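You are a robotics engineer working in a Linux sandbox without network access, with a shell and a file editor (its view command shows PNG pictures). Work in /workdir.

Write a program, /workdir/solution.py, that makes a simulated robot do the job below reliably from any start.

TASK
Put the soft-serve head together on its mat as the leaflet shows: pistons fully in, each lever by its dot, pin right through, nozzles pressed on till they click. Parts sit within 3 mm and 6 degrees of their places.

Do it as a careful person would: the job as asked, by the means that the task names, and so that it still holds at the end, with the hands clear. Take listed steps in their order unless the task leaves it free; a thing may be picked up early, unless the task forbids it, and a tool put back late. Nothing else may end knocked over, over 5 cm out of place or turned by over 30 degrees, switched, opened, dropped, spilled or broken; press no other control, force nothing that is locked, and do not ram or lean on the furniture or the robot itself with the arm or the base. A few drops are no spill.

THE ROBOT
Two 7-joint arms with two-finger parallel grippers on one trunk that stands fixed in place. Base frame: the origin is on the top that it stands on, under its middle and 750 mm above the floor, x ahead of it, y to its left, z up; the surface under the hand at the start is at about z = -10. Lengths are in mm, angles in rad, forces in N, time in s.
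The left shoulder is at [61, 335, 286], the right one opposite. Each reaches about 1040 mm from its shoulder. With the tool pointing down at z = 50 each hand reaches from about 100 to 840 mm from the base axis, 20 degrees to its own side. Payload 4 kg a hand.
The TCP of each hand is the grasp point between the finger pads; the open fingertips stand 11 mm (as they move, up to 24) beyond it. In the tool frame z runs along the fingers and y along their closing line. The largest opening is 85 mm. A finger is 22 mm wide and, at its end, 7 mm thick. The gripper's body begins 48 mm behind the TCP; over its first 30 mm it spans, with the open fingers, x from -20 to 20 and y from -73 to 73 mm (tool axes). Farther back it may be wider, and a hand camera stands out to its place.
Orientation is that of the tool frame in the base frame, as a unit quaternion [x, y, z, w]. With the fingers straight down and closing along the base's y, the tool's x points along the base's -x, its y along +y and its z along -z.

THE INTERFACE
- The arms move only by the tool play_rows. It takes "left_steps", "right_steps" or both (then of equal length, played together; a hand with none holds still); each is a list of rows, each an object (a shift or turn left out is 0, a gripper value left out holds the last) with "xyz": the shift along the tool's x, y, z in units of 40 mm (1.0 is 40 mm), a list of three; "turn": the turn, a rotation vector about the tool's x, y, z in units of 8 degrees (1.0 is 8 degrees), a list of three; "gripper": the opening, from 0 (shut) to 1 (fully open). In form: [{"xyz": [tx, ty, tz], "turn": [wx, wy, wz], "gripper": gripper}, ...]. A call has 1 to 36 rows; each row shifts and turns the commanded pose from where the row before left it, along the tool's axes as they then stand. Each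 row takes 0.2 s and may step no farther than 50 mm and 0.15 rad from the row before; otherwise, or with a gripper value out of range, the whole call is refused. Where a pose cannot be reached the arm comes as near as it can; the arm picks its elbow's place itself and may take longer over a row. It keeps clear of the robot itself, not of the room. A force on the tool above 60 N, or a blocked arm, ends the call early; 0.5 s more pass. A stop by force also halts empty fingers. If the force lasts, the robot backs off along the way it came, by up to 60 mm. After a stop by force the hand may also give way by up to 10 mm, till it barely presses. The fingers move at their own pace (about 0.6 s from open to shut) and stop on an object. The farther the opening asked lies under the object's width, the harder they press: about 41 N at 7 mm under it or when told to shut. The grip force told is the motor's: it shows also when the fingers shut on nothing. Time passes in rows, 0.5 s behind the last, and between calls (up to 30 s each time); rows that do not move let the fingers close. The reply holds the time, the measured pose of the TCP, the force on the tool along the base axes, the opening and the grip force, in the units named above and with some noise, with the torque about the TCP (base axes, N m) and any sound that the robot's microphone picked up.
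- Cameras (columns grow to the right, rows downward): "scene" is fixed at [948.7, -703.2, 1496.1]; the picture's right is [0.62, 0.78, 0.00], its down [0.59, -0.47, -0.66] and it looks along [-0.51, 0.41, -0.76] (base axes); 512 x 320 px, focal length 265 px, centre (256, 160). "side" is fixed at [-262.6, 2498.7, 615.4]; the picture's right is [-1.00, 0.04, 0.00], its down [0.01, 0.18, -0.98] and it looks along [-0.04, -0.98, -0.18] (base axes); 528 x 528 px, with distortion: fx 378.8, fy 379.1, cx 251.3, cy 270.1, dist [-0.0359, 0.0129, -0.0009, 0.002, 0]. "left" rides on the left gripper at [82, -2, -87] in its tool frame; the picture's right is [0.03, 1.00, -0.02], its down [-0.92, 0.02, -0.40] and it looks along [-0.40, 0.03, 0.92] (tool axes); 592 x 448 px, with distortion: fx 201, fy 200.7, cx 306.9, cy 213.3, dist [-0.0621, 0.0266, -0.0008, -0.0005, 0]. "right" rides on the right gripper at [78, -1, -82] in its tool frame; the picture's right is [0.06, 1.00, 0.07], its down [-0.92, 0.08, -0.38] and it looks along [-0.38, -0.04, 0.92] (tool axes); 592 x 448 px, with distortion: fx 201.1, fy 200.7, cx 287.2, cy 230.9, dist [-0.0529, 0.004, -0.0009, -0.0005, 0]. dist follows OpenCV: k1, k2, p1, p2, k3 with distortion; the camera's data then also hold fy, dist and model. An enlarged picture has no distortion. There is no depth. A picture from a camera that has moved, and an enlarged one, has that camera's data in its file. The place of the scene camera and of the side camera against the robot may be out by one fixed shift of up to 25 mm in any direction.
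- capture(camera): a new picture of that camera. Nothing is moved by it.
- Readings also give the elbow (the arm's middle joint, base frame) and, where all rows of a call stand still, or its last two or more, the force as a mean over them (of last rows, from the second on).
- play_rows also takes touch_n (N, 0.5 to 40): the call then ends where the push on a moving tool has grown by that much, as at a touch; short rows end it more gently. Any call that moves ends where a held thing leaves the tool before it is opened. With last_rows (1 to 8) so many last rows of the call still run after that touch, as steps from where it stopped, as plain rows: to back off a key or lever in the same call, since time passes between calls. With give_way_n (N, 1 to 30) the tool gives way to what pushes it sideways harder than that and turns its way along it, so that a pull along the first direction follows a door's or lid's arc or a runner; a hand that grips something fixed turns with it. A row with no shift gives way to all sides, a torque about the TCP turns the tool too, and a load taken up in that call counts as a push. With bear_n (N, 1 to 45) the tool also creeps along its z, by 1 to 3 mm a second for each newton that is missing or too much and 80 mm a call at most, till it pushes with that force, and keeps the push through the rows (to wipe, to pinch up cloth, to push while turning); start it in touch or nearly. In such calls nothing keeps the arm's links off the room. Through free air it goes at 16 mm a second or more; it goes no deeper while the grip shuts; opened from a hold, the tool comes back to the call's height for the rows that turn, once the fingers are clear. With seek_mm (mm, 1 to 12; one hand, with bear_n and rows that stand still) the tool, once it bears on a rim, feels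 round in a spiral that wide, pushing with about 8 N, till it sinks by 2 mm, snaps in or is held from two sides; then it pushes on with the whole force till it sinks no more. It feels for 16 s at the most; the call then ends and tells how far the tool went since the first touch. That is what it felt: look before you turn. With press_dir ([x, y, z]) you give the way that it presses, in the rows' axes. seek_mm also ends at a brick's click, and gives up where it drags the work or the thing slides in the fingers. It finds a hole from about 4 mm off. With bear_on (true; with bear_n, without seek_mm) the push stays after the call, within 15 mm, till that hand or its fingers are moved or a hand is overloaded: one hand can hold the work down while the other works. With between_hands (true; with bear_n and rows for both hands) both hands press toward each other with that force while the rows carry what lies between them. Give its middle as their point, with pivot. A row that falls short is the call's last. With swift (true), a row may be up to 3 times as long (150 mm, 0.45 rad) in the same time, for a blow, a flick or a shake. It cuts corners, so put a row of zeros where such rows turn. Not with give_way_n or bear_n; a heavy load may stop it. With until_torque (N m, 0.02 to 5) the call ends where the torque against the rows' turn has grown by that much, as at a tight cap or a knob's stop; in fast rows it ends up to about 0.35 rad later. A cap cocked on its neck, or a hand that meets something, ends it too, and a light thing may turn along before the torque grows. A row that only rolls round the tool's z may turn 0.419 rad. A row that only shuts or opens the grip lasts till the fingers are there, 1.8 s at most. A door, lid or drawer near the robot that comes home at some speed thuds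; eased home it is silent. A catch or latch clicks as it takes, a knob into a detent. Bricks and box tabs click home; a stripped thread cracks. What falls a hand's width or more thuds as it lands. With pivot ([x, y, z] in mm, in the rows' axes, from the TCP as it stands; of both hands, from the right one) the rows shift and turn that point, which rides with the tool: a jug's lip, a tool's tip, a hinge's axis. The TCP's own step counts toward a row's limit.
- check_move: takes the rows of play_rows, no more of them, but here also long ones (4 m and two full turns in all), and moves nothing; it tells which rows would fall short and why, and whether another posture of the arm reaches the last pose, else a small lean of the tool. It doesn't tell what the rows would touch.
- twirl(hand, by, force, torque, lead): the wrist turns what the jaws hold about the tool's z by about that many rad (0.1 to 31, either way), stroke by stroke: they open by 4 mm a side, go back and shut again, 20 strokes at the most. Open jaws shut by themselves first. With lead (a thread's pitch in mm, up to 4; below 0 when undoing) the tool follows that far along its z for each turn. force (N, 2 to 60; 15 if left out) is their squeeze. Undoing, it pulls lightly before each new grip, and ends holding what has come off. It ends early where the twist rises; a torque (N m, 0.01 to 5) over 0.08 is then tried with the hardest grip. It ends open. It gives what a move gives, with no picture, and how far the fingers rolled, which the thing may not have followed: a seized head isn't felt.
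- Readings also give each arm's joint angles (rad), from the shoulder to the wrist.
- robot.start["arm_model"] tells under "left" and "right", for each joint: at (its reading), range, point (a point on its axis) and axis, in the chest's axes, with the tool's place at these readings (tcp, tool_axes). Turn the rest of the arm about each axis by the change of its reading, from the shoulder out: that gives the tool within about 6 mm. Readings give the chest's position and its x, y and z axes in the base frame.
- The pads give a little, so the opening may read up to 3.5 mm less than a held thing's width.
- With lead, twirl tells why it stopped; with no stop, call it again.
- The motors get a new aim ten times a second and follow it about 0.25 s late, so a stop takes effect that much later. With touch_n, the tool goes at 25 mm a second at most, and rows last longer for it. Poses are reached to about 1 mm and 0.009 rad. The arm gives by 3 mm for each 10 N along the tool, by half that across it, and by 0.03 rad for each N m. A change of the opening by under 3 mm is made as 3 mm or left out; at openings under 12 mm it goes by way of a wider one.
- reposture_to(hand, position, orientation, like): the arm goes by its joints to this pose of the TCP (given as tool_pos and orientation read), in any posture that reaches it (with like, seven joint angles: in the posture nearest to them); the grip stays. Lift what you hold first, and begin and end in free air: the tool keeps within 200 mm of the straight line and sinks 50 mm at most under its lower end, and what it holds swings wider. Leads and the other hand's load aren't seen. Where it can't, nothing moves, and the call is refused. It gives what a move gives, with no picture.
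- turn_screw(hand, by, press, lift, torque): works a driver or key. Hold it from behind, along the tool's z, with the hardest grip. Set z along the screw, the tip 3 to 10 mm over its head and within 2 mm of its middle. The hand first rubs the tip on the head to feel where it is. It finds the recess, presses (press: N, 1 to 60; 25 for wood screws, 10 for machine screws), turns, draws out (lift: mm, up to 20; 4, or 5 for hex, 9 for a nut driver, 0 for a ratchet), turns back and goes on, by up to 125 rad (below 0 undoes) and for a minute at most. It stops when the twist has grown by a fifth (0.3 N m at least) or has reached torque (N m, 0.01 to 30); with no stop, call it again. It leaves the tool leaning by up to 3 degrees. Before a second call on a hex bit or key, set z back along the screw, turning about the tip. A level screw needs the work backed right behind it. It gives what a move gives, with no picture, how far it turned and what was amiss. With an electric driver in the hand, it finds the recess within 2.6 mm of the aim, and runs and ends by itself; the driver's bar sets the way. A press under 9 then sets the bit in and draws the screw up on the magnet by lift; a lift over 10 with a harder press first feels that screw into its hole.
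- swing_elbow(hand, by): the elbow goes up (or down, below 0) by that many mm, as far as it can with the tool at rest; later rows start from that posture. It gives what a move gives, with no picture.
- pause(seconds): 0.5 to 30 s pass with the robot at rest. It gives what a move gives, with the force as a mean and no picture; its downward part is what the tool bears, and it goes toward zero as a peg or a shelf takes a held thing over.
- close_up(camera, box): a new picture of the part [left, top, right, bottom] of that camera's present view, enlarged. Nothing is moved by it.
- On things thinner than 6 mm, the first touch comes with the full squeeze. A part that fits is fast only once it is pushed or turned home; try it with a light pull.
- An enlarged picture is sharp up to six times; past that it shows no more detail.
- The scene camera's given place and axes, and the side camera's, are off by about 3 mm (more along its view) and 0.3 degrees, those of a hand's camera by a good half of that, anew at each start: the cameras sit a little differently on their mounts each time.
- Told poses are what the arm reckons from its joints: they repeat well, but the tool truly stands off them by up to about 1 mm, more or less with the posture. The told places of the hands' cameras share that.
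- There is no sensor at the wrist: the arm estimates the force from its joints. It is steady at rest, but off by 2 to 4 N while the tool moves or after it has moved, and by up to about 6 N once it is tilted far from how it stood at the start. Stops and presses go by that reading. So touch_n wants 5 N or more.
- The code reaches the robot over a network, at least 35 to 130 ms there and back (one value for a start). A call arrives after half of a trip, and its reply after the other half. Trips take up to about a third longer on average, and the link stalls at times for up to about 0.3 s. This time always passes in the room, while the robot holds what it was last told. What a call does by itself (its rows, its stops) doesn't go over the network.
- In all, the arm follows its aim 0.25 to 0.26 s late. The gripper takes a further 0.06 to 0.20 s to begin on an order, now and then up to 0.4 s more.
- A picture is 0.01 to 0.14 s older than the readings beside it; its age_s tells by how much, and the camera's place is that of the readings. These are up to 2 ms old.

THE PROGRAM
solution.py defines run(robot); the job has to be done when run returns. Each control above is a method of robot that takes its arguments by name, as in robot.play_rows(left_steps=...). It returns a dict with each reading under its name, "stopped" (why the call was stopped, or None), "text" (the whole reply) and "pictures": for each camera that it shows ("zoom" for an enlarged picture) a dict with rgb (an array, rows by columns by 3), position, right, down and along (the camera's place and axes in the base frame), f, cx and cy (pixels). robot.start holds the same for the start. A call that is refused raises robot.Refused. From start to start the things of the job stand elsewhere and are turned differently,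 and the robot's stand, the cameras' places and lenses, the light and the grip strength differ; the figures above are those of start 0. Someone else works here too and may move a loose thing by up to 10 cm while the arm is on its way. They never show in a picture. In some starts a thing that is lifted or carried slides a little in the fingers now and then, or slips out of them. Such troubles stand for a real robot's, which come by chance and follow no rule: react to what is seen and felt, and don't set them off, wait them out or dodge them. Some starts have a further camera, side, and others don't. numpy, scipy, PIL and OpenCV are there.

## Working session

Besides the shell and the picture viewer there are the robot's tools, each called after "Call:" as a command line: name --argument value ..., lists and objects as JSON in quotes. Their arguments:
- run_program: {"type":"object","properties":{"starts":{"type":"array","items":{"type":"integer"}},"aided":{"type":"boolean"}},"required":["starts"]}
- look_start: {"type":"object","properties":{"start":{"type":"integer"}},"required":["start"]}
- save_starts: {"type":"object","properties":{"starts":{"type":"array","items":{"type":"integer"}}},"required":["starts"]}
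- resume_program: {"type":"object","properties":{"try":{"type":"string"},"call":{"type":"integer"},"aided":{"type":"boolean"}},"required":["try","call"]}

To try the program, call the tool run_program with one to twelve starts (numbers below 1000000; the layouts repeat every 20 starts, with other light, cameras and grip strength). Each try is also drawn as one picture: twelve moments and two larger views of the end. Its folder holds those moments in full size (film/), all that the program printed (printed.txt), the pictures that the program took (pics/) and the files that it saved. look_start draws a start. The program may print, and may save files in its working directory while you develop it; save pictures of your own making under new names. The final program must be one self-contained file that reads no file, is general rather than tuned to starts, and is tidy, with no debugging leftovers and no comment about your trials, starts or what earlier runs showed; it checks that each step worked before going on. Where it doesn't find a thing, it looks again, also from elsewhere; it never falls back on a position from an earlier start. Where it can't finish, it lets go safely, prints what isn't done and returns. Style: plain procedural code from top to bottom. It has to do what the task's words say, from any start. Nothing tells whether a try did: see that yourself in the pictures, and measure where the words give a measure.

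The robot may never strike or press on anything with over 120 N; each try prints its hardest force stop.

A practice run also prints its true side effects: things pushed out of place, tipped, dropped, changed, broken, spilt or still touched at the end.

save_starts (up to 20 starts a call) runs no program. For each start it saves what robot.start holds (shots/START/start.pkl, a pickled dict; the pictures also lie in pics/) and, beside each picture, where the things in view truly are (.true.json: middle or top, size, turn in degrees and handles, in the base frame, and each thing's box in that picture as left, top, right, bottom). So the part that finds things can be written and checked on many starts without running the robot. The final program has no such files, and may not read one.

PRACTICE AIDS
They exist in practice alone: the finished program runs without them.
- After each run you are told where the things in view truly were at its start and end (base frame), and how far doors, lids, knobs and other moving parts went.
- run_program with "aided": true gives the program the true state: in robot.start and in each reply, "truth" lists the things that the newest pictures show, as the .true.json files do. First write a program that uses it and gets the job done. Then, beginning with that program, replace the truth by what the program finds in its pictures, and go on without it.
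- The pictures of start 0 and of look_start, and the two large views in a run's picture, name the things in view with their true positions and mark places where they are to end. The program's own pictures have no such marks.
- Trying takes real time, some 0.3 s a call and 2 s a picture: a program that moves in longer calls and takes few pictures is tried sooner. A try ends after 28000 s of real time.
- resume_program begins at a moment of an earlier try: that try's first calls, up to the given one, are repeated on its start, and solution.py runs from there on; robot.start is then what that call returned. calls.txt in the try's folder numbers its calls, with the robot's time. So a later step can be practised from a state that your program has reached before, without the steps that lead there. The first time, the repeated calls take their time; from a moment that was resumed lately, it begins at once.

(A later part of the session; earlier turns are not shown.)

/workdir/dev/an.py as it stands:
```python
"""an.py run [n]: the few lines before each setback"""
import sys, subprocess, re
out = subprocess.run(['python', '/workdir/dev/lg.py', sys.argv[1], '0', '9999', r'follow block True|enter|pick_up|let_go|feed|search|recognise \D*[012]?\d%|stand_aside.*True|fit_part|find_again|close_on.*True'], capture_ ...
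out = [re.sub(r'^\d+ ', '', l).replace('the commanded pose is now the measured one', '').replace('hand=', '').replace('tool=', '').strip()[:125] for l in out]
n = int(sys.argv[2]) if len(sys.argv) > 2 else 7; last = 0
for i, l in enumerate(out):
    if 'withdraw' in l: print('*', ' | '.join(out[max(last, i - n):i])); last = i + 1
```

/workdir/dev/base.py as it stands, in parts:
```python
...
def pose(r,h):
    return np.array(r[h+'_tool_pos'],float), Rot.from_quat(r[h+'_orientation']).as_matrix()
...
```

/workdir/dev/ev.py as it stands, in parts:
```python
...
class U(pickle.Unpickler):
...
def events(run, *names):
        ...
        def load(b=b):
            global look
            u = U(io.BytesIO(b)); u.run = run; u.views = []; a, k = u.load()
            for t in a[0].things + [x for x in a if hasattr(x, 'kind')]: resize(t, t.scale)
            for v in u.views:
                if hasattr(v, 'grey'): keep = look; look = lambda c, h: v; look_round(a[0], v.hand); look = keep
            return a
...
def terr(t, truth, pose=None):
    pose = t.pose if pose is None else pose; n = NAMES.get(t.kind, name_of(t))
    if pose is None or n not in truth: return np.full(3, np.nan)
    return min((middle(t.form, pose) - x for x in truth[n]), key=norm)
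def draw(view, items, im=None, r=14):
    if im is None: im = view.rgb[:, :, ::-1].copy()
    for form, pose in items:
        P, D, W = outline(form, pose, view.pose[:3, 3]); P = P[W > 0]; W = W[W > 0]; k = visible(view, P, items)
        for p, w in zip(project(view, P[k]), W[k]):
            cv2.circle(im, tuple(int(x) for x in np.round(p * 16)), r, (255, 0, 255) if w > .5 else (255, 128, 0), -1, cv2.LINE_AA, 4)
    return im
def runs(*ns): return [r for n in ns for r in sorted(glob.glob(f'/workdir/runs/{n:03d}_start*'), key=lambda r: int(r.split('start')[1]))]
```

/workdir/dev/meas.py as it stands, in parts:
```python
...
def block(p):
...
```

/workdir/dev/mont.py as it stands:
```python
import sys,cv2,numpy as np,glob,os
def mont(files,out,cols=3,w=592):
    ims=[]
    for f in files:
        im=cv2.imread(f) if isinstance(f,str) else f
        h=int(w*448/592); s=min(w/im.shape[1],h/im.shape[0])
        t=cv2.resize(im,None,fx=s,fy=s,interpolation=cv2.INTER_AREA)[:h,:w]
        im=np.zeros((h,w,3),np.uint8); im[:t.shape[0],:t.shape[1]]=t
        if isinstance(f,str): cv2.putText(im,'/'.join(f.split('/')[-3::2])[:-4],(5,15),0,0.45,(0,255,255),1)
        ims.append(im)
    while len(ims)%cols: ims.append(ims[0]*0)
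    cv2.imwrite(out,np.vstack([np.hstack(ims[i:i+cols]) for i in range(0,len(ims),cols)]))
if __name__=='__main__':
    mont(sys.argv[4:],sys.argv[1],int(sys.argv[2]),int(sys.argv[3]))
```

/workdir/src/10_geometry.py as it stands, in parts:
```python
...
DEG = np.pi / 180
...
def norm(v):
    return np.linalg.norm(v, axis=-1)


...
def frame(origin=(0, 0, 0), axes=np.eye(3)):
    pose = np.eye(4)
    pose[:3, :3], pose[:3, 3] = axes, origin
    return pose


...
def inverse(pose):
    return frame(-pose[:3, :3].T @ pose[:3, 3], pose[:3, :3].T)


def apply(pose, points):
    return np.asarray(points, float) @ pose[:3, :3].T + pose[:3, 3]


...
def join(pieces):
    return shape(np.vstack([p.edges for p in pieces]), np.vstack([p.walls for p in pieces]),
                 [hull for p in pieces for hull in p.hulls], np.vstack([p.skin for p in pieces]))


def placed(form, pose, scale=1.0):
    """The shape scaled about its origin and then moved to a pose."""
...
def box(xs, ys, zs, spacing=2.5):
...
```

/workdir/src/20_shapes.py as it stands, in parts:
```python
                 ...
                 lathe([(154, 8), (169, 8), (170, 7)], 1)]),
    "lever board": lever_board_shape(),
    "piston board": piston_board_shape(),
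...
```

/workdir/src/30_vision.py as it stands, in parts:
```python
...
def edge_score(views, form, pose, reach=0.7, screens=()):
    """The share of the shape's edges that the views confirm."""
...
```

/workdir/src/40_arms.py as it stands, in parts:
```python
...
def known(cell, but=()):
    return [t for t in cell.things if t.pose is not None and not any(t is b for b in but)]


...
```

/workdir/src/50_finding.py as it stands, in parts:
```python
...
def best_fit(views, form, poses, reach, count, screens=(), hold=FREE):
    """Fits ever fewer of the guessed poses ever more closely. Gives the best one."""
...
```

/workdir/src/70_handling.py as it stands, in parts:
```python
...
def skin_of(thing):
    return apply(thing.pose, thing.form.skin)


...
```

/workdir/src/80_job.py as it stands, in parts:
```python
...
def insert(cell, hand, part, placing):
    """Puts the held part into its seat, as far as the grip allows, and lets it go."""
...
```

View /workdir/runs/027_start141/film.png

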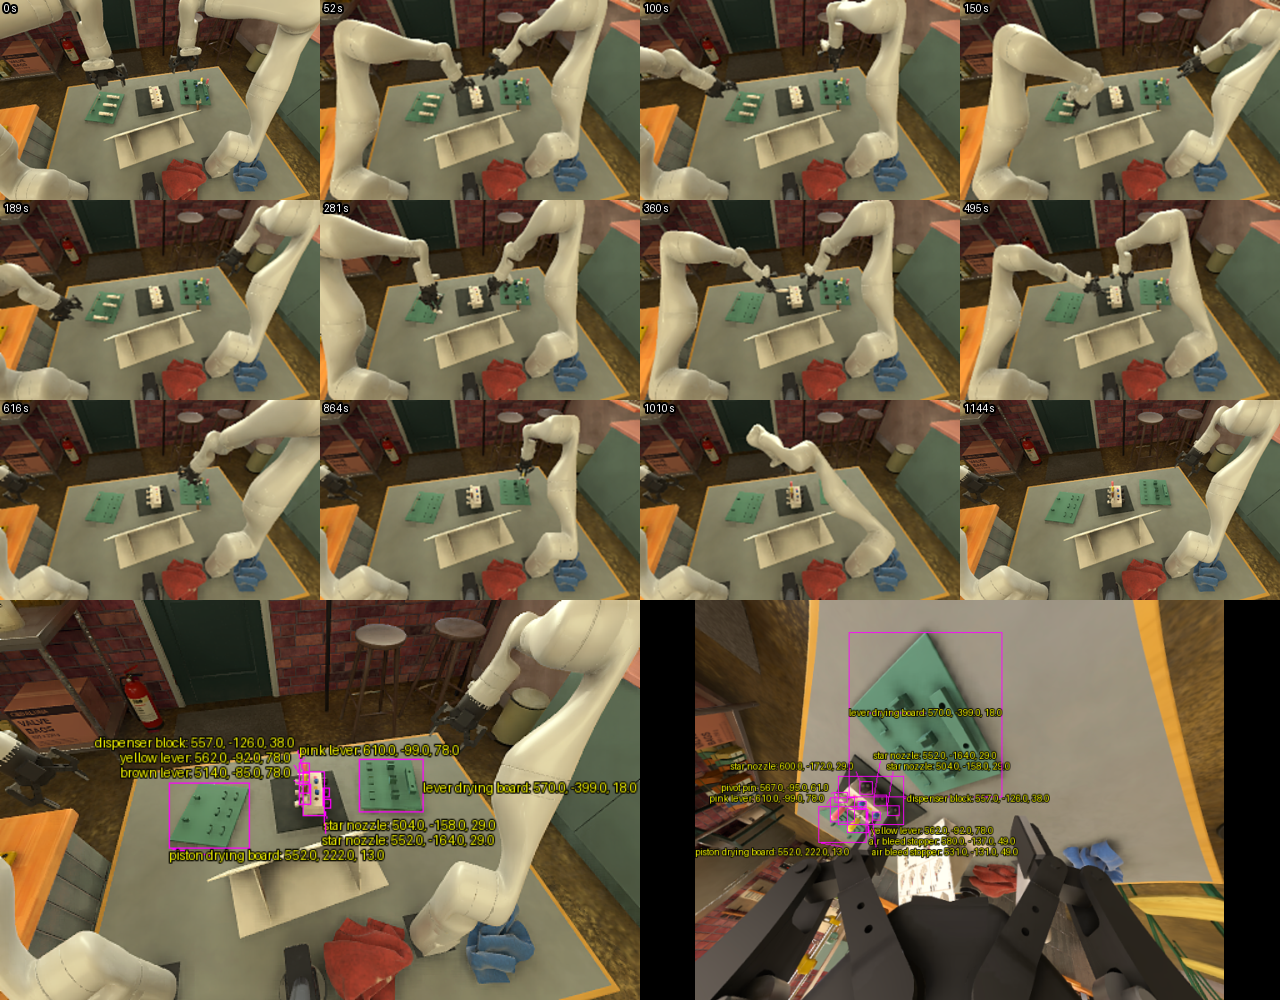

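```bash
cd /workdir && cat > dev/drift.py <<'E'
import sys; sys.path.insert(0,'/workdir/dev')
from ev import *
for r in runs(int(sys.argv[1])):
    ev = events(r, 'fit_part'); out=[]; prev=None; first=None
    for e in ev:
        cell, part = e.load()
        if cell.block.pose is None: continue
        if first is None: first = cell.block.pose
        if prev is not None:
            d = inverse(prev[0]) @ cell.block.pose
            if norm(d[:2,3])>1.2 or abs(d[1,0])>0.015: out.append(f"{prev[1]}({d[0,3]:.0f},{d[1,3]:.0f},{d[1,0]/DEG:.0f}°)")
        i=[p is part for p in cell.parts].index(True)
        prev=(cell.block.pose, part.kind[:3]+str(i%3))
    d = inverse(first) @ cell.block.pose
    print(r[-3:], f"total({d[0,3]:.0f},{d[1,3]:.0f},{d[1,0]/DEG:.0f}°)", *out)
E
python dev/drift.py 27; for s in 140 147 148 150; do echo == $s; python dev/an.py 027_start$s 5 | cut -c1-600; done
```

```text
140 total(3,-5,-1°) pis0(-0,-1,2°) pis1(2,-1,-0°) pis2(2,-0,-2°) noz0(0,-2,1°) noz1(0,-2,-1°)
141 total(1,-2,-7°) pis1(2,-0,-3°) pis2(1,0,-0°) noz2(1,2,-2°) sto1(-1,-0,-1°) pin2(-1,-2,-0°)
145 total(5,1,-2°) pis0(2,-0,0°) noz2(3,2,-2°) lev0(-1,-2,-0°) lev1(-1,2,0°)
146 total(14,1,-6°) noz0(3,-2,-1°) noz1(3,1,-4°) noz2(5,2,-2°) pin2(2,2,1°)
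147 total(4,-2,-5°) pis0(-1,1,0°) pis1(2,-0,-0°) noz0(1,-3,-1°) noz1(1,0,-2°) noz2(1,1,-2°)
148 total(3,-7,-1°) pis1(-1,-1,-0°) pis2(0,-3,-1°) noz1(1,-1,-1°) noz2(2,-2,2°) sto1(1,2,-1°) lev2(-1,-2,-0°) lev0(-1,-1,0°) lev1(0,3,0°)
149 total(7,4,-6°) pis0(0,2,0°) noz0(-1,-2,-0°) noz1(3,2,-3°) noz2(3,2,-2°)
150 total(4,-4,-2°) pis2(1,-1,0°) noz0(0,-4,-2°) noz2(2,1,-1°) sto1(-1,0,0°)
151 total(5,0,-4°) pis2(1,-0,-1°) noz0(1,0,-1°) noz1(2,1,-1°) noz2(1,1,-1°)
152 total(5,-4,-5°) pis1(1,0,-1°) pis2(1,-1,-0°) noz0(2,-3,-2°) noz1(0,-1,-1°) noz2(0,1,-1°)
155 total(1,-3,1°) noz0(1,-1,1°) sto0(-1,-1,-0°) lev2(-0,1,-0°)
158 total(9,-1,-4°) noz0(2,-2,-2°) noz1(3,1,-1°) noz2(3,1,-1°)
== 140
* #189 f nozzle 0.59 g9 err[-2.3 -0.4 -0.2] | 32.1/-1/z-1 | #193 grab left 21.9 | #195 f nozzle 0.67 g1 moved [1.3 1.1 -0.1] 1.8deg err[-1.6 -0.3 0] | #195 hand_over left nozzle
* #196 f nozzle 0.71 g1 moved [0.5 0.1 -0.5] 0.8deg err[-1.1 -0.2 -0.5] | #196 hand_over left nozzle
== 147
* -458.5/-1/y1 | #335 grab right 16.8 | #337 f brown lever 0.51 g1 moved [-0.3 -0.3 0.6] 1.5deg err[-0.4 -1 -2.6] | #337 f brown lever NO 0.51 g833 err[-0.4 -1 -2.6] | #337 hand_over right brown lever
== 148
* #59 best_pick piston -> {left <[15.3 0 91.2] z[-1 0 0] x[0 0 -1]> width=21.6 opening=37.6} | #62 f piston 0.77 g9 err[0.6 0.2 3.3] | 41.3/-0/z2 | #66 close_on left piston -> False | #68 LOSE the piston didn't come between the fingers
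* #80 f piston 0.78 g9 err[-0.1 -0.3 3.1] | 393.8/-0/x2 | #84 TEXT play_rows stopped in row 1 (left hand): the held thing left the tool; | #84 close_on left piston -> False | #86 LOSE the piston didn't come between the fingers
* #132 best_pick piston -> {left <[15.3 0 91.2] z[-1 0 0] x[0 0 -1]> width=21.6 opening=37.6} | #136 f piston 0.77 g9 err[0 -0.2 3.4] seat[-7.4 2 371.6] tilt[3.6 0.1] | 123.5/-0/y1 | #140 close_on left piston -> False | #142 LOSE the piston didn't come between the fingers
* #152 best_pick piston -> {left <[15.3 0 91.2] z[-1 0 0] x[0 0 -1]> width=21.6 opening=37.6} | #155 f piston 0.78 g9 err[0.6 0.5 3.4] seat[-7.1 2.1 371.2] tilt[3.9 0.1] | 123.7/0/y2 | #159 close_on left piston -> False | #161 LOSE the piston didn't come between the fingers
* #171 best_pick piston -> {left <[15.9 9.2 91.2] z[-0.9 -0.5 0] x[0 0 -1]> width=21.6 opening=37.6} | #174 f piston 0.76 g9 err[-0.8 0.2 3.2] seat[-10.4 2.1 371.2] tilt[5 0.2] | 123.0/0/y1 | #178 close_on left piston -> False | #180 LOSE the piston didn't come between the fingers
* #190 best_pick piston -> {left <[17.7 -4.7 91.2] z[-1 0.3 0] x[0 0 -1]> width=21.6 opening=37.6} | #193 f piston 0.77 g9 err[0.9 0.7 3.2] seat[-2.7 2.2 371.6] tilt[3.9 0] | 124.6/0/y1 | #197 close_on left piston -> False | #199 LOSE the piston didn't come between the fingers
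* 1.7/-16/y-20 1.3/-0/y-2 | #367 press -> True | #372 best_pick stopper -> {right <[0 0 45.9] z[0 0 -1] x[0.3 -1 0]> width=15.7 opening=31.7} | #376 f stopper NO 0.35 g9 err[-0.1 6 3.4] | #376 LOSE the stopper is no longer where it lay
== 150
* #89 best_pick piston -> {left <[15.3 0 93.5] z[-1 0 0] x[0 0 -1]> width=22.1 opening=38.1} | #92 f piston 0.76 g9 err[-0.6 0.9 -0.6] seat[3.4 3.2 347.5] tilt[-11 0.3] | 103.4/-0/y-1 | #96 close_on left piston -> False | #98 LOSE the piston didn't come between the fingers
* #107 best_pick piston -> {left <[15.3 0 93.5] z[-1 0 0] x[0 0 -1]> width=22.1 opening=38.1} | #110 f piston 0.77 g9 err[-0.3 0.8 -0.5] seat[3.7 3.1 347.3] tilt[-10.8 0.4] | 606.9/0/x-1 | #114 close_on left piston -> False | #116 LOSE the piston didn't come between the fingers
* #125 best_pick piston -> {left <[17.7 -4.7 93.5] z[-1 0.3 0] x[0 0 -1]> width=22.1 opening=38.1} | #128 f piston 0.77 g9 err[0.3 0.6 -0.7] seat[4.2 3.4 347.1] tilt[-10.9 0.2] | 101.9/-0/y1 | #132 close_on left piston -> False | #134 LOSE the piston didn't come between the fingers
* #146 f piston 0.75 g9 err[-0.7 0.6 -0.6] seat[-0.1 3.4 348.6] tilt[-10.2 0.1] | 38.6/-0/z1 | #150 grab left 21.6 | #151 TEXT play_rows stopped in row 4 (left hand): the held thing left the tool; | #151 LOSE the piston slipped out of the fingers
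* #193 best_pick piston -> {left <[15.3 0 93.5] z[-1 0 0] x[0 0 -1]> width=22.1 opening=38.1} | #196 f piston 0.76 g9 err[-0.3 0.5 -0.7] | 39.9/-1/z1 | #200 close_on left piston -> False | #202 LOSE the piston didn't come between the fingers
* #211 best_pick piston -> {left <[15.3 0 93.5] z[-1 0 0] x[0 0 -1]> width=22.1 opening=38.1} | #214 f piston 0.76 g9 err[-0.1 0.4 -0.4] | 85.7/-0/y-1 | #218 close_on left piston -> False | #220 LOSE the piston didn't come between the fingers
* #229 best_pick piston -> {left <[15.9 9.2 93.5] z[-0.9 -0.5 0] x[0 0 -1]> width=22.1 opening=38.1} | #232 f piston 0.74 g9 err[0.2 0.5 -0.7] | 674.3/-0/x-1 | #236 close_on left piston -> False | #238 LOSE the piston didn't come between the fingers
```

```bash
cd /workdir && sed -n 60,68p runs/027_start148/calls.txt | cut -c1-400; grep -n 'recognise piston\|^ *[0-9.]* #[0-9]* c[0-9]*  *block' runs/027_start148/log.txt | head -12 | cut -c1-260; python dev/lg.py 027_start150 85 100; ls runs/027_start150/pics | sed -n '150,175p'
```

```text
60 142.5 s play_rows
61 146.3 s reposture_to
62 146.3 s close_up
63 147.4 s play_rows
64 148.3 s play_rows
65 149.7 s play_rows
66 150.8 s play_rows
67 152.2 s play_rows
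68 153.3 s play_rows
3:  51.2 #22 c29  block <[480.  -42.6   5.5] z[-0. -0.  1.] x[0.98 0.18 0.  ]> 162.8 0.72 err[-0.91  0.63  2.65] {'left': array([-0.64, -0.67,  1.46,  0.  ,  0.  ,  0.  ]), 'right': array([ 0.25,  0.14, -0.01, -0.  , -0.  ,  0.  ])}
7:  86.7 #33 c34 .  recognise piston 75% [25, 33] <[341.4 276.4  25.5] z[ 0.25 -0.97  0.  ] x[0.11 0.03 0.99]> err[-1.3  -0.22  2.52]
8:  86.7 #34 c37 .  recognise piston 77% [26, 34] <[412.5 295.   25.6] z[ 0.25 -0.97 -0.  ] x[-0. -0.  1.]> err[-1.04  0.34  2.47]
9:  86.7 #35 c40 .  recognise piston 78% [27, 35] <[505.5 223.6  25.7] z[-0.25  0.97 -0.  ] x[-0.  0.  1.]> err[-1.04  0.25  2.68]
36: 173.6 #77 c83 . . .  recognise piston 78% [74, 77] <[340.2 277.2  24.1] z[ 0.26 -0.97 -0.  ] x[0.11 0.03 0.99]> err[-1.03  0.67  1.08]
51: 219.1 #95 c88 . . .  recognise piston 78% [92, 95] <[338.5 277.1  24. ] z[ 0.26 -0.96 -0.  ] x[0.12 0.03 0.99]> err[-0.39  0.61  0.98]
102: 343.1 #152 c97 . . .  recognise piston 77% [148, 152] <[411.1 292.8  25.6] z[ 0.25 -0.97 -0.  ] x[0.1  0.03 0.99]> err[-0.54  0.16  2.59]
116: 375.9 #171 c102 . . .  recognise piston 76% [167, 171] <[409.2 292.2  25.8] z[ 0.26 -0.96 -0.  ] x[0.11 0.03 0.99]> err[-0.63 -0.24  2.74]
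130: 421.4 #190 c105 . . .  recognise piston 76% [186, 190] <[414.7 294.   25.3] z[ 0.24 -0.97 -0.  ] x[0.1  0.02 0.99]> err[-1.06  0.31  2.21]
144: 456.4 #208 c109 . . .  recognise piston 78% [205, 208] <[411.  293.3  25.5] z[ 0.27 -0.96  0.  ] x[0. 0. 1.]> err[-0.66 -0.14  2.57]
172 #89 f block 0.78 g1 moved [-0.1 0.1 0] 0.1deg err[-0.3 0.3 -0.2] 
172 #89 f piston 0.50 g1 moved [-0.1 -0.2 -0.1] 0.2deg err[-0.9 0.3 0.8] seat[0 0.1 -0.1] tilt[-0.2 -0.1]
172 #89 f piston NO 0.19 g45 err[-0.9 0.3 0.8] seat[0 0.1 -0.1] tilt[-0.2 -0.1]
172 #89 fit_part piston 
172 #89 pick_up piston 
172 #89 best_pick piston -> {hand=left tool=<[15.3 0 93.5] z[-1 0 0] x[0 0 -1]> width=22.1 opening=38.1}
182 #92 f piston 0.76 g9 err[-0.6 0.9 -0.6] seat[3.4 3.2 347.5] tilt[-11 0.3]
    103.4/-0/y-1
187 #96 close_on left piston -> False
187 #96 let_go left 38.1 
189 #98 LOSE the piston didn't come between the fingers
189 #98 withdraw 
189 #98 fit_part piston 
189 #98 find_again piston 
195 #99 stand_aside left -> True
198 #100 stand_aside right -> True
198 #100 search  [piston] [594.36 216.8
188_zoom.png
191_zoom.json
191_zoom.png
198_zoom.json
198_zoom.png
201_zoom.json
201_zoom.png
205_zoom.json
205_zoom.png
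208_zoom.json
208_zoom.png
210_zoom.json
210_zoom.png
213_zoom.json
213_zoom.png
215_zoom.json
215_zoom.png
224_zoom.json
224_zoom.png
227_zoom.json
227_zoom.png
239_left.json
239_left.png
240_zoom.json
240_zoom.png
243_left.json
```

```bash
cd /workdir && grep -h 'best_pick piston\|best_pick  piston' runs/027_*/log.txt | sed 's/.*tool=//' | cut -c1-60 | sort | uniq -c | sort -rn | head -20; python dev/mont.py v/a.jpg 3 560 runs/027_start150/o0092.jpg runs/027_start150/o0110.jpg runs/027_start150/o0146.jpg runs/027_start148/o0062.jpg runs/027_start148/o0136.jpg runs/027_start148/o0193.jpg
```

```text
      5 <[15.3  0.  91.2] z[-1.  0. -0.] x[ 0.  0. -1.]> width=21.57
      4 <[15.3  0.  93.5] z[-1.  0. -0.] x[ 0.  0. -1.]> width=22.12
      3 <[20.6  0.  94.2] z[-0.97  0.   -0.26] x[ 0.26  0.   -0.97]>
      3 <[13.7  0.  99.9] z[-0.87  0.   -0.5 ] x[ 0.5   0.   -0.87]>
      3 <[ 13.6   0.  109. ] z[-0.87  0.   -0.5 ] x[ 0.5   0.   -0.8
      2 <[18.5  0.  94.2] z[-0.87  0.   -0.5 ] x[ 0.5   0.   -0.87]>
      2 <[15.3  0.  95.6] z[-1.  0. -0.] x[ 0.  0. -1.]> width=22.61
      2 <[15.3  0.  90.2] z[-1.  0. -0.] x[ 0.  0. -1.]> width=22.06
      2 <[15.2  0.  98.8] z[-1.  0. -0.] x[ 0.  0. -1.]> width=23.38
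      2 <[ 13.7   0.  103.2] z[-0.87  0.   -0.5 ] x[ 0.5   0.   -0.8
      2 <[ 13.7   0.  102.2] z[-0.87  0.   -0.5 ] x[ 0.5   0.   -0.8
      1 <[20.7  0.  87.4] z[-0.87  0.   -0.5 ] x[ 0.5   0.   -0.87]>
      1 <[19.   0.  92.6] z[-0.71  0.   -0.71] x[ 0.71  0.   -0.71]>
      1 <[17.7 -4.7 93.5] z[-0.97  0.26 -0.  ] x[ 0. -0. -1.]> width
      1 <[17.7 -4.7 91.2] z[-0.97  0.26 -0.  ] x[ 0. -0. -1.]> width
      1 <[17.7  0.  95.2] z[-0.97  0.   -0.26] x[ 0.26  0.   -0.97]>
      1 <[15.9  9.2 93.5] z[-0.87 -0.5  -0.  ] x[ 0.  0. -1.]> width
      1 <[15.9  9.2 91.2] z[-0.87 -0.5  -0.  ] x[ 0.  0. -1.]> width
      1 <[15.4  0.  86.2] z[-1.  0. -0.] x[ 0.  0. -1.]> width=21.08
      1 <[15.3  0.  93.3] z[-1.  0. -0.] x[ 0.  0. -1.]> width=22.06
```

View /workdir/v/a.jpg

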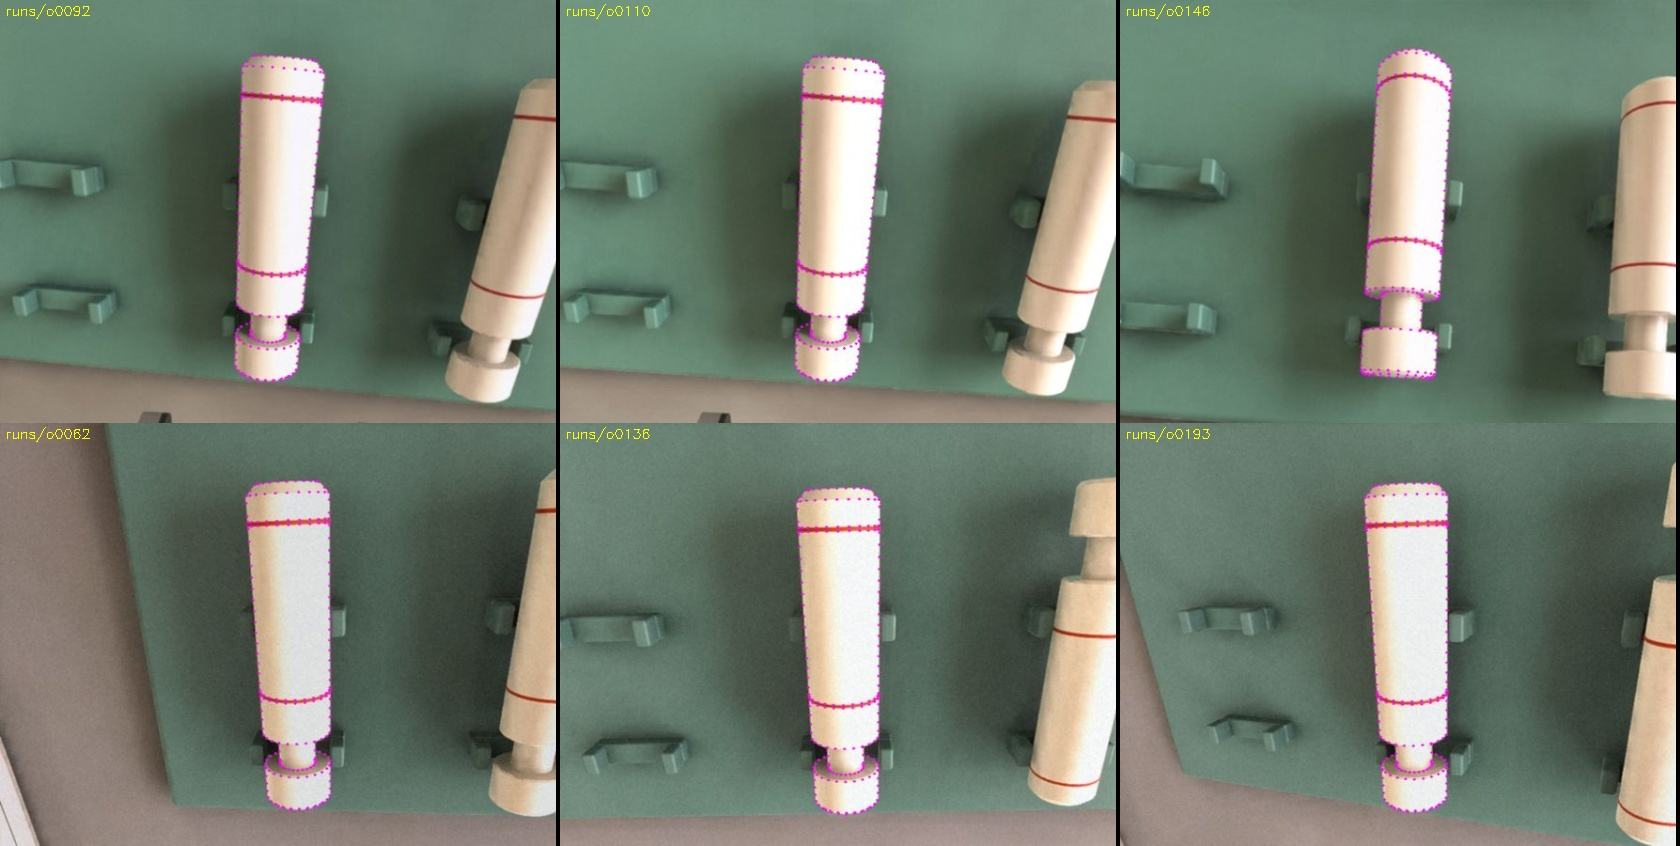

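```bash
cd /workdir && cat > dev/t3.py <<'E'
import sys; sys.path.insert(0,'/workdir/dev')
from ev import *
ims=[]
for run, n in (('027_start150',92),('027_start148',62),('027_start148',136)):
    e=[e for e in events(run,'follow') if e.n==n][0]
    cell, part, views, *_ = e.load()
    b=[t for t in cell.things if t.kind=='piston board'][0]
    print(run, 'board err', terr(b,e.truth), 'table', cell.table, b.pose[2,3], 'scale', b.scale)
    loc = apply(inverse(part.pose), skin_of(b)); up=skin_of(b)[:,2]
    k=(up>cell.table+15)&(norm(loc[:,:2])<22)&(loc[:,2]>60)
    print('post z range on the piston', loc[k,2].min(), loc[k,2].max(), 'top of posts rel. axis', up[k].max()-part.pose[2,3])
    im=draw(views[0],[(b.form,b.pose),(part.form,part.pose)]); cv2.imwrite(f'v/t{len(ims)}.png',im); ims.append(f'v/t{len(ims)}.png')
E
python dev/t3.py; python dev/mont.py v/a.jpg 3 640 v/t0.png v/t1.png v/t2.png; ls runs/027_start150/film
```

```text
027_start150 board err [nan nan nan] table -1.2565989680112954 -1.9744398020512877 scale 1.0055240490428117
post z range on the piston 73.65806185247891 81.78755209040864 top of posts rel. axis -1.404222474818102
027_start148 board err [nan nan nan] table -0.5417801973826402 -1.1511531322892758 scale 0.9804331683615685
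post z range on the piston 71.09166640146071 78.96050202210908 top of posts rel. axis -1.1172831468514985
027_start148 board err [nan nan nan] table -0.5417801973826402 -1.1511531322892758 scale 0.9804331683615685
post z range on the piston 71.54237806359646 79.48229925670005 top of posts rel. axis -1.2208104542214535
00_0s.png
01_73s.png
02_100s.png
03_149s.png
04_217s.png
05_273s.png
06_374s.png
07_468s.png
08_642s.png
09_892s.png
10_990s.png
11_1111s.png
```

View /workdir/v/a.jpg

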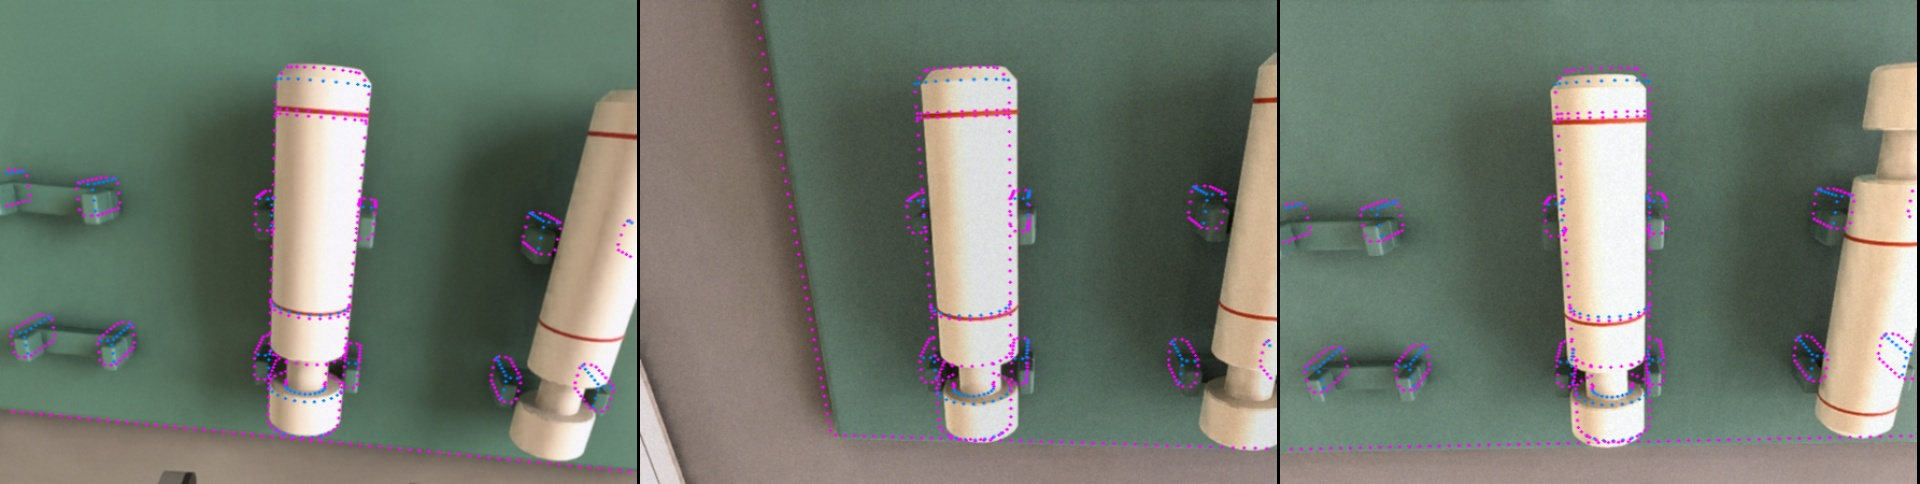

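```bash
cd /workdir && cat > dev/t3.py <<'E'
import sys; sys.path.insert(0,'/workdir/dev')
from ev import *
for run in runs(27):
    vs=[]; pin=[]
    for e in events(run,'follow','recognise'):
        if e.n>260: break
        a = e.load()
        cell, part = a[:2]
        if part.kind!='piston': continue
        if e.name=='follow' and len(a[3])==9: views=a[2]
        elif e.name=='recognise': views=[s.view for s in a[2]]
        else: continue
        for v in views: v.screens = v.screens+[(t.form,t.pose) for t in known(cell) if t.kind=='piston']
        if e.name=='follow' or e.n<60: vs+=views
        b=[t for t in cell.things if t.kind=='piston board'][0]
        if len(vs)>=9: break
    out=[]
    for y in (-22,-66):
        form=placed(join([box((x+11.4*s,x+15.7*s),(y-4,y+4),(9.5,26),1.5) for x in (-75,0,75) for s in (-1,1)]),np.eye(4),b.scale)
        g=[b.pose@frame((dx,dy,0)) for dx in (-1.5,0,1.5) for dy in np.arange(-6,4,1.)]
        p=best_fit(vs,form,g,2,6,hold=(1,1,1,1e12,1e12,300)); d=inverse(b.pose)@p
        out+=[d[:3,3], round(edge_score(vs,form,p),2)]
    print(run[-3:], round(b.scale,3), *out)
E
python dev/t3.py
```

```text
140 0.958 [ 0.35 -2.24 -0.91] 0.24 [-0.06 -2.3  -1.53] 0.24
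141 0.928 [-0.38 -2.72 -1.65] 0.29 [-0.56 -2.69 -2.02] 0.26
145 1.002 [-1.2  -1.96 -0.94] 0.21 [-1.06 -2.48 -1.56] 0.22
146 0.932 [-0.66 -1.53 -0.42] 0.29 [-0.73 -1.39 -0.71] 0.27
147 1.003 [ 0.15 -3.04 -0.39] 0.29 [ 0.17 -3.08 -0.22] 0.32
148 0.98 [-0.4  -3.5  -0.59] 0.32 [-0.71 -3.36 -1.19] 0.3
149 1.034 [-0.35 -2.33 -1.88] 0.35 [-0.33 -2.68 -1.38] 0.27
150 1.006 [-0.02 -3.08 -0.91] 0.33 [ 0.12 -3.33 -1.18] 0.3
151 0.969 [-0.39 -1.98 -1.09] 0.33 [-0.52 -1.9  -1.44] 0.29
152 1.028 [-0.38 -3.27 -0.24] 0.34 [-0.17 -3.13 -0.1 ] 0.38
155 0.986 [-0.18 -2.52  0.3 ] 0.27 [-0.44 -2.51 -0.01] 0.24
158 1.063 [-0.47 -1.78 -0.61] 0.35 [-0.6  -1.78 -0.65] 0.34
```

```bash
cd /workdir && cat > dev/t3.py <<'E'
import sys; sys.path.insert(0,'/workdir/dev')
from ev import *
G={'bar':[box((-60, 60), (-95, -71), (9.5, 32),1.5)],
 'stand':[box((x - 12, x + 12), (-28, -2), (9.5, 30),1.5) for x in (-75,0,75)]+[box((x + 6.7 * s, x + 12 * s), (-28, -2), (30, 40),1.5) for x in (-75,0,75) for s in (-1,1)],
 'noz':[box((x + 15.5 * s, x + 19.5 * s), (55, 75), (9.5, 25),1.5) for x in (-75,0,75) for s in (-1,1)]}
for run in runs(27):
    vs=[]
    for e in events(run,'recognise'):
        if e.n>70: break
        a = e.load()
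        cell, part = a[:2]
        if part.kind not in('nozzle','stopper','lever'): continue
        vs+=[s.view for s in a[2]]
        b=[t for t in cell.things if t.kind=='lever board'][0]
    for v in vs: v.screens = v.screens+[(t.form,t.pose) for t in known(cell) if t.colour]
    out=[]
    for k,ps in G.items():
        form=placed(join(ps),np.eye(4),b.scale)
        g=[b.pose@frame((dx,dy,0)) for dx in (-1.5,0,1.5) for dy in np.arange(-4,5,1.)]
        p=best_fit(vs,form,g,2,6,hold=(1,1,1,1e12,1e12,1e9)); d=inverse(b.pose)@p
        out+=[k,d[:3,3].round(1), round(edge_score(vs,form,p),2)]
    print(run[-3:], round(b.scale,3), *out)
E
python dev/t3.py
```

```text
140 0.958 bar [-0.3 -0.2 -0.4] 0.52 stand [ 0.  -0.1 -0.8] 0.42 noz [ 0.1  3.1 -4.7] 0.23
141 0.928 bar [ 0.4  0.4 -0.3] 0.49 stand [-0.6  0.3 -1. ] 0.35 noz [-1.   3.6 -0.8] 0.21
145 1.002 bar [-0.6  0.6  0.8] 0.54 stand [-1.1  0.5 -0.7] 0.38 noz [-1.2  3.5  0.5] 0.2
146 0.932 bar [-0.4  0.3  0.6] 0.57 stand [-0.3  0.2  0.1] 0.41 noz [-0.2  2.5 -5.2] 0.27
147 1.003 bar [-0.2  0.3 -0.2] 0.53 stand [-0.3  0.2 -0.4] 0.43 noz [-0.2  2.8 -3.8] 0.2
148 0.98 bar [-1.  -0.6 -1.2] 0.48 stand [ 0.5 -1.8  1.7] 0.38 noz [ 1.6  2.6 -0.2] 0.26
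149 1.034 bar [-0.2  0.1  1. ] 0.66 stand [-0.2  0.   1.3] 0.42 noz [-0.2  2.8 -2.9] 0.27
150 1.006 bar [-0.3  0.2 -0. ] 0.6 stand [-0.2  0.1 -0.3] 0.39 noz [-0.3  3.1 -4.7] 0.21
151 0.969 bar [-0.3 -0.1 -0.2] 0.66 stand [-0.2  0.3  0.2] 0.44 noz [-0.5  3.  -4. ] 0.27
152 1.028 bar [0.  0.6 0.2] 0.58 stand [-0.1  0.5 -0.2] 0.43 noz [-0.1  3.  -4.1] 0.22
155 0.986 bar [0.1 0.2 0.2] 0.44 stand [0.1 0.2 0.1] 0.32 noz [-0.3  3.5  0.6] 0.14
158 1.063 bar [-0.1 -0.   0.1] 0.58 stand [-0.4  0.2 -0.2] 0.45 noz [-0.9  3.9 -4.9] 0.22
```

```bash
cd /workdir && cat > dev/t3.py <<'E'
import sys; sys.path.insert(0,'/workdir/dev')
from ev import *
ims=[]
for run in ('027_start149','027_start151','027_start158'):
  for kind in ('nozzle','pin'):
    es=[]
    for e in events(run,'follow'):
        if (kind=='nozzle' and not 100<e.n<260) or (kind=='pin' and e.n<480): continue
        a=e.load()
        if a[1].kind==kind and len(a[3])==9: es.append(a)
    cell, part, views, *_ = es[min(1,len(es)-1)]
    b=[t for t in cell.things if t.kind==('lever board' if kind=='nozzle' else 'piston board')][0]
    im=draw(views[0],[(b.form,b.pose),(part.form,part.pose)]); cv2.imwrite(f'v/t{len(ims)}.png',im); ims.append(f'v/t{len(ims)}.png')
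E
python dev/t3.py; python dev/mont.py v/a.jpg 3 620 v/t0.png v/t2.png v/t4.png v/t1.png v/t3.png v/t5.png
```

```text
(no output)
```

View /workdir/v/a.jpg

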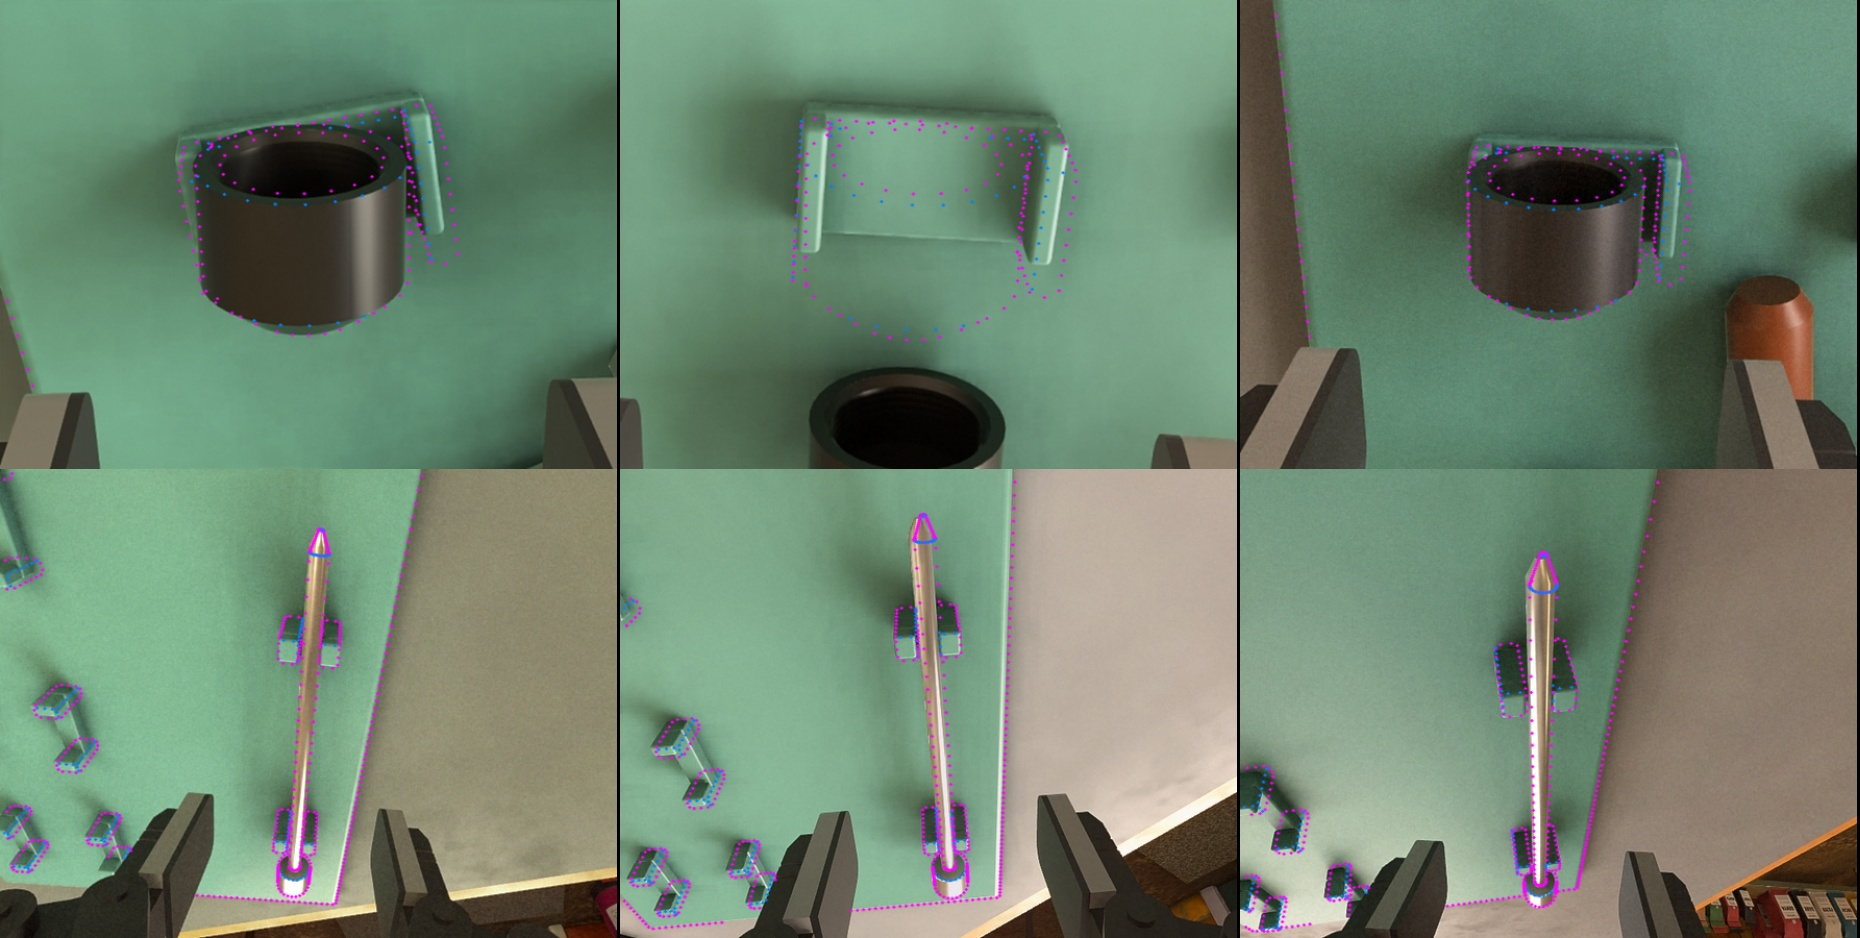

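```bash
cd /workdir && cat > dev/t3.py <<'E'
import sys; sys.path.insert(0,'/workdir/dev')
from ev import *
def form(p):
    xi,xo,y0,y1,h,yb,hb,hf=p
    ps=[]
    for x in (-75,0,75):
        ps+=[box((x+xi*s,x+xo*s),(y0,y1),(9.5,h),1.5) for s in(-1,1)]+[box((x-xo,x+xo),(y1,yb),(9.5,hb),1.5), box((x-xi,x+xi),(y0,y1),(9.5,hf),1.5)]
    return join(ps)
data=[]
for run in runs(27)[3:]:
    vs=[]
    for e in events(run,'recognise','follow'):
        if e.n>330: break
        if e.name=='follow' and e.n<130: continue
        a = e.load(); cell, part = a[:2]
        if part.kind!='nozzle': continue
        if e.name=='follow' and len(a[3])==9: views=a[2]
        elif e.name=='recognise' and len(vs)<4: views=[s.view for s in a[2]]
        else: continue
        for v in views: v.screens = v.screens+[(t.form,t.pose) for t in known(cell) if t.kind=='nozzle']
        vs+=views
        b=[t for t in cell.things if t.kind=='lever board'][0]
        if len(vs)>=7: break
    data.append((b,vs))
def score(p):
    f=form(p); return np.mean([edge_score(vs,placed(f,np.eye(4),b.scale),b.pose,1.0) for b,vs in data])
p=np.array([15.5,18.5,59,75.5,23,78.5,20,12]); s=score(p)
for step in (2,1,0.5):
  for rep in range(2):
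    for i in range(len(p)):
        for d in (-step,step):
            q=p.copy(); q[i]+=d; t=score(q)
            if t>s: p,s=q,t; break
  print(p,s,flush=True)
E
timeout 550 python dev/t3.py
```

```text
[15.5 18.5 59.  77.5 21.  76.5 16.  14. ] 0.3366615713005049
[15.5 18.5 58.  77.5 21.  76.5 16.  14. ] 0.33673175932655214
[15.5 18.5 58.5 77.5 21.5 76.5 15.5 14. ] 0.3438460695920333
```

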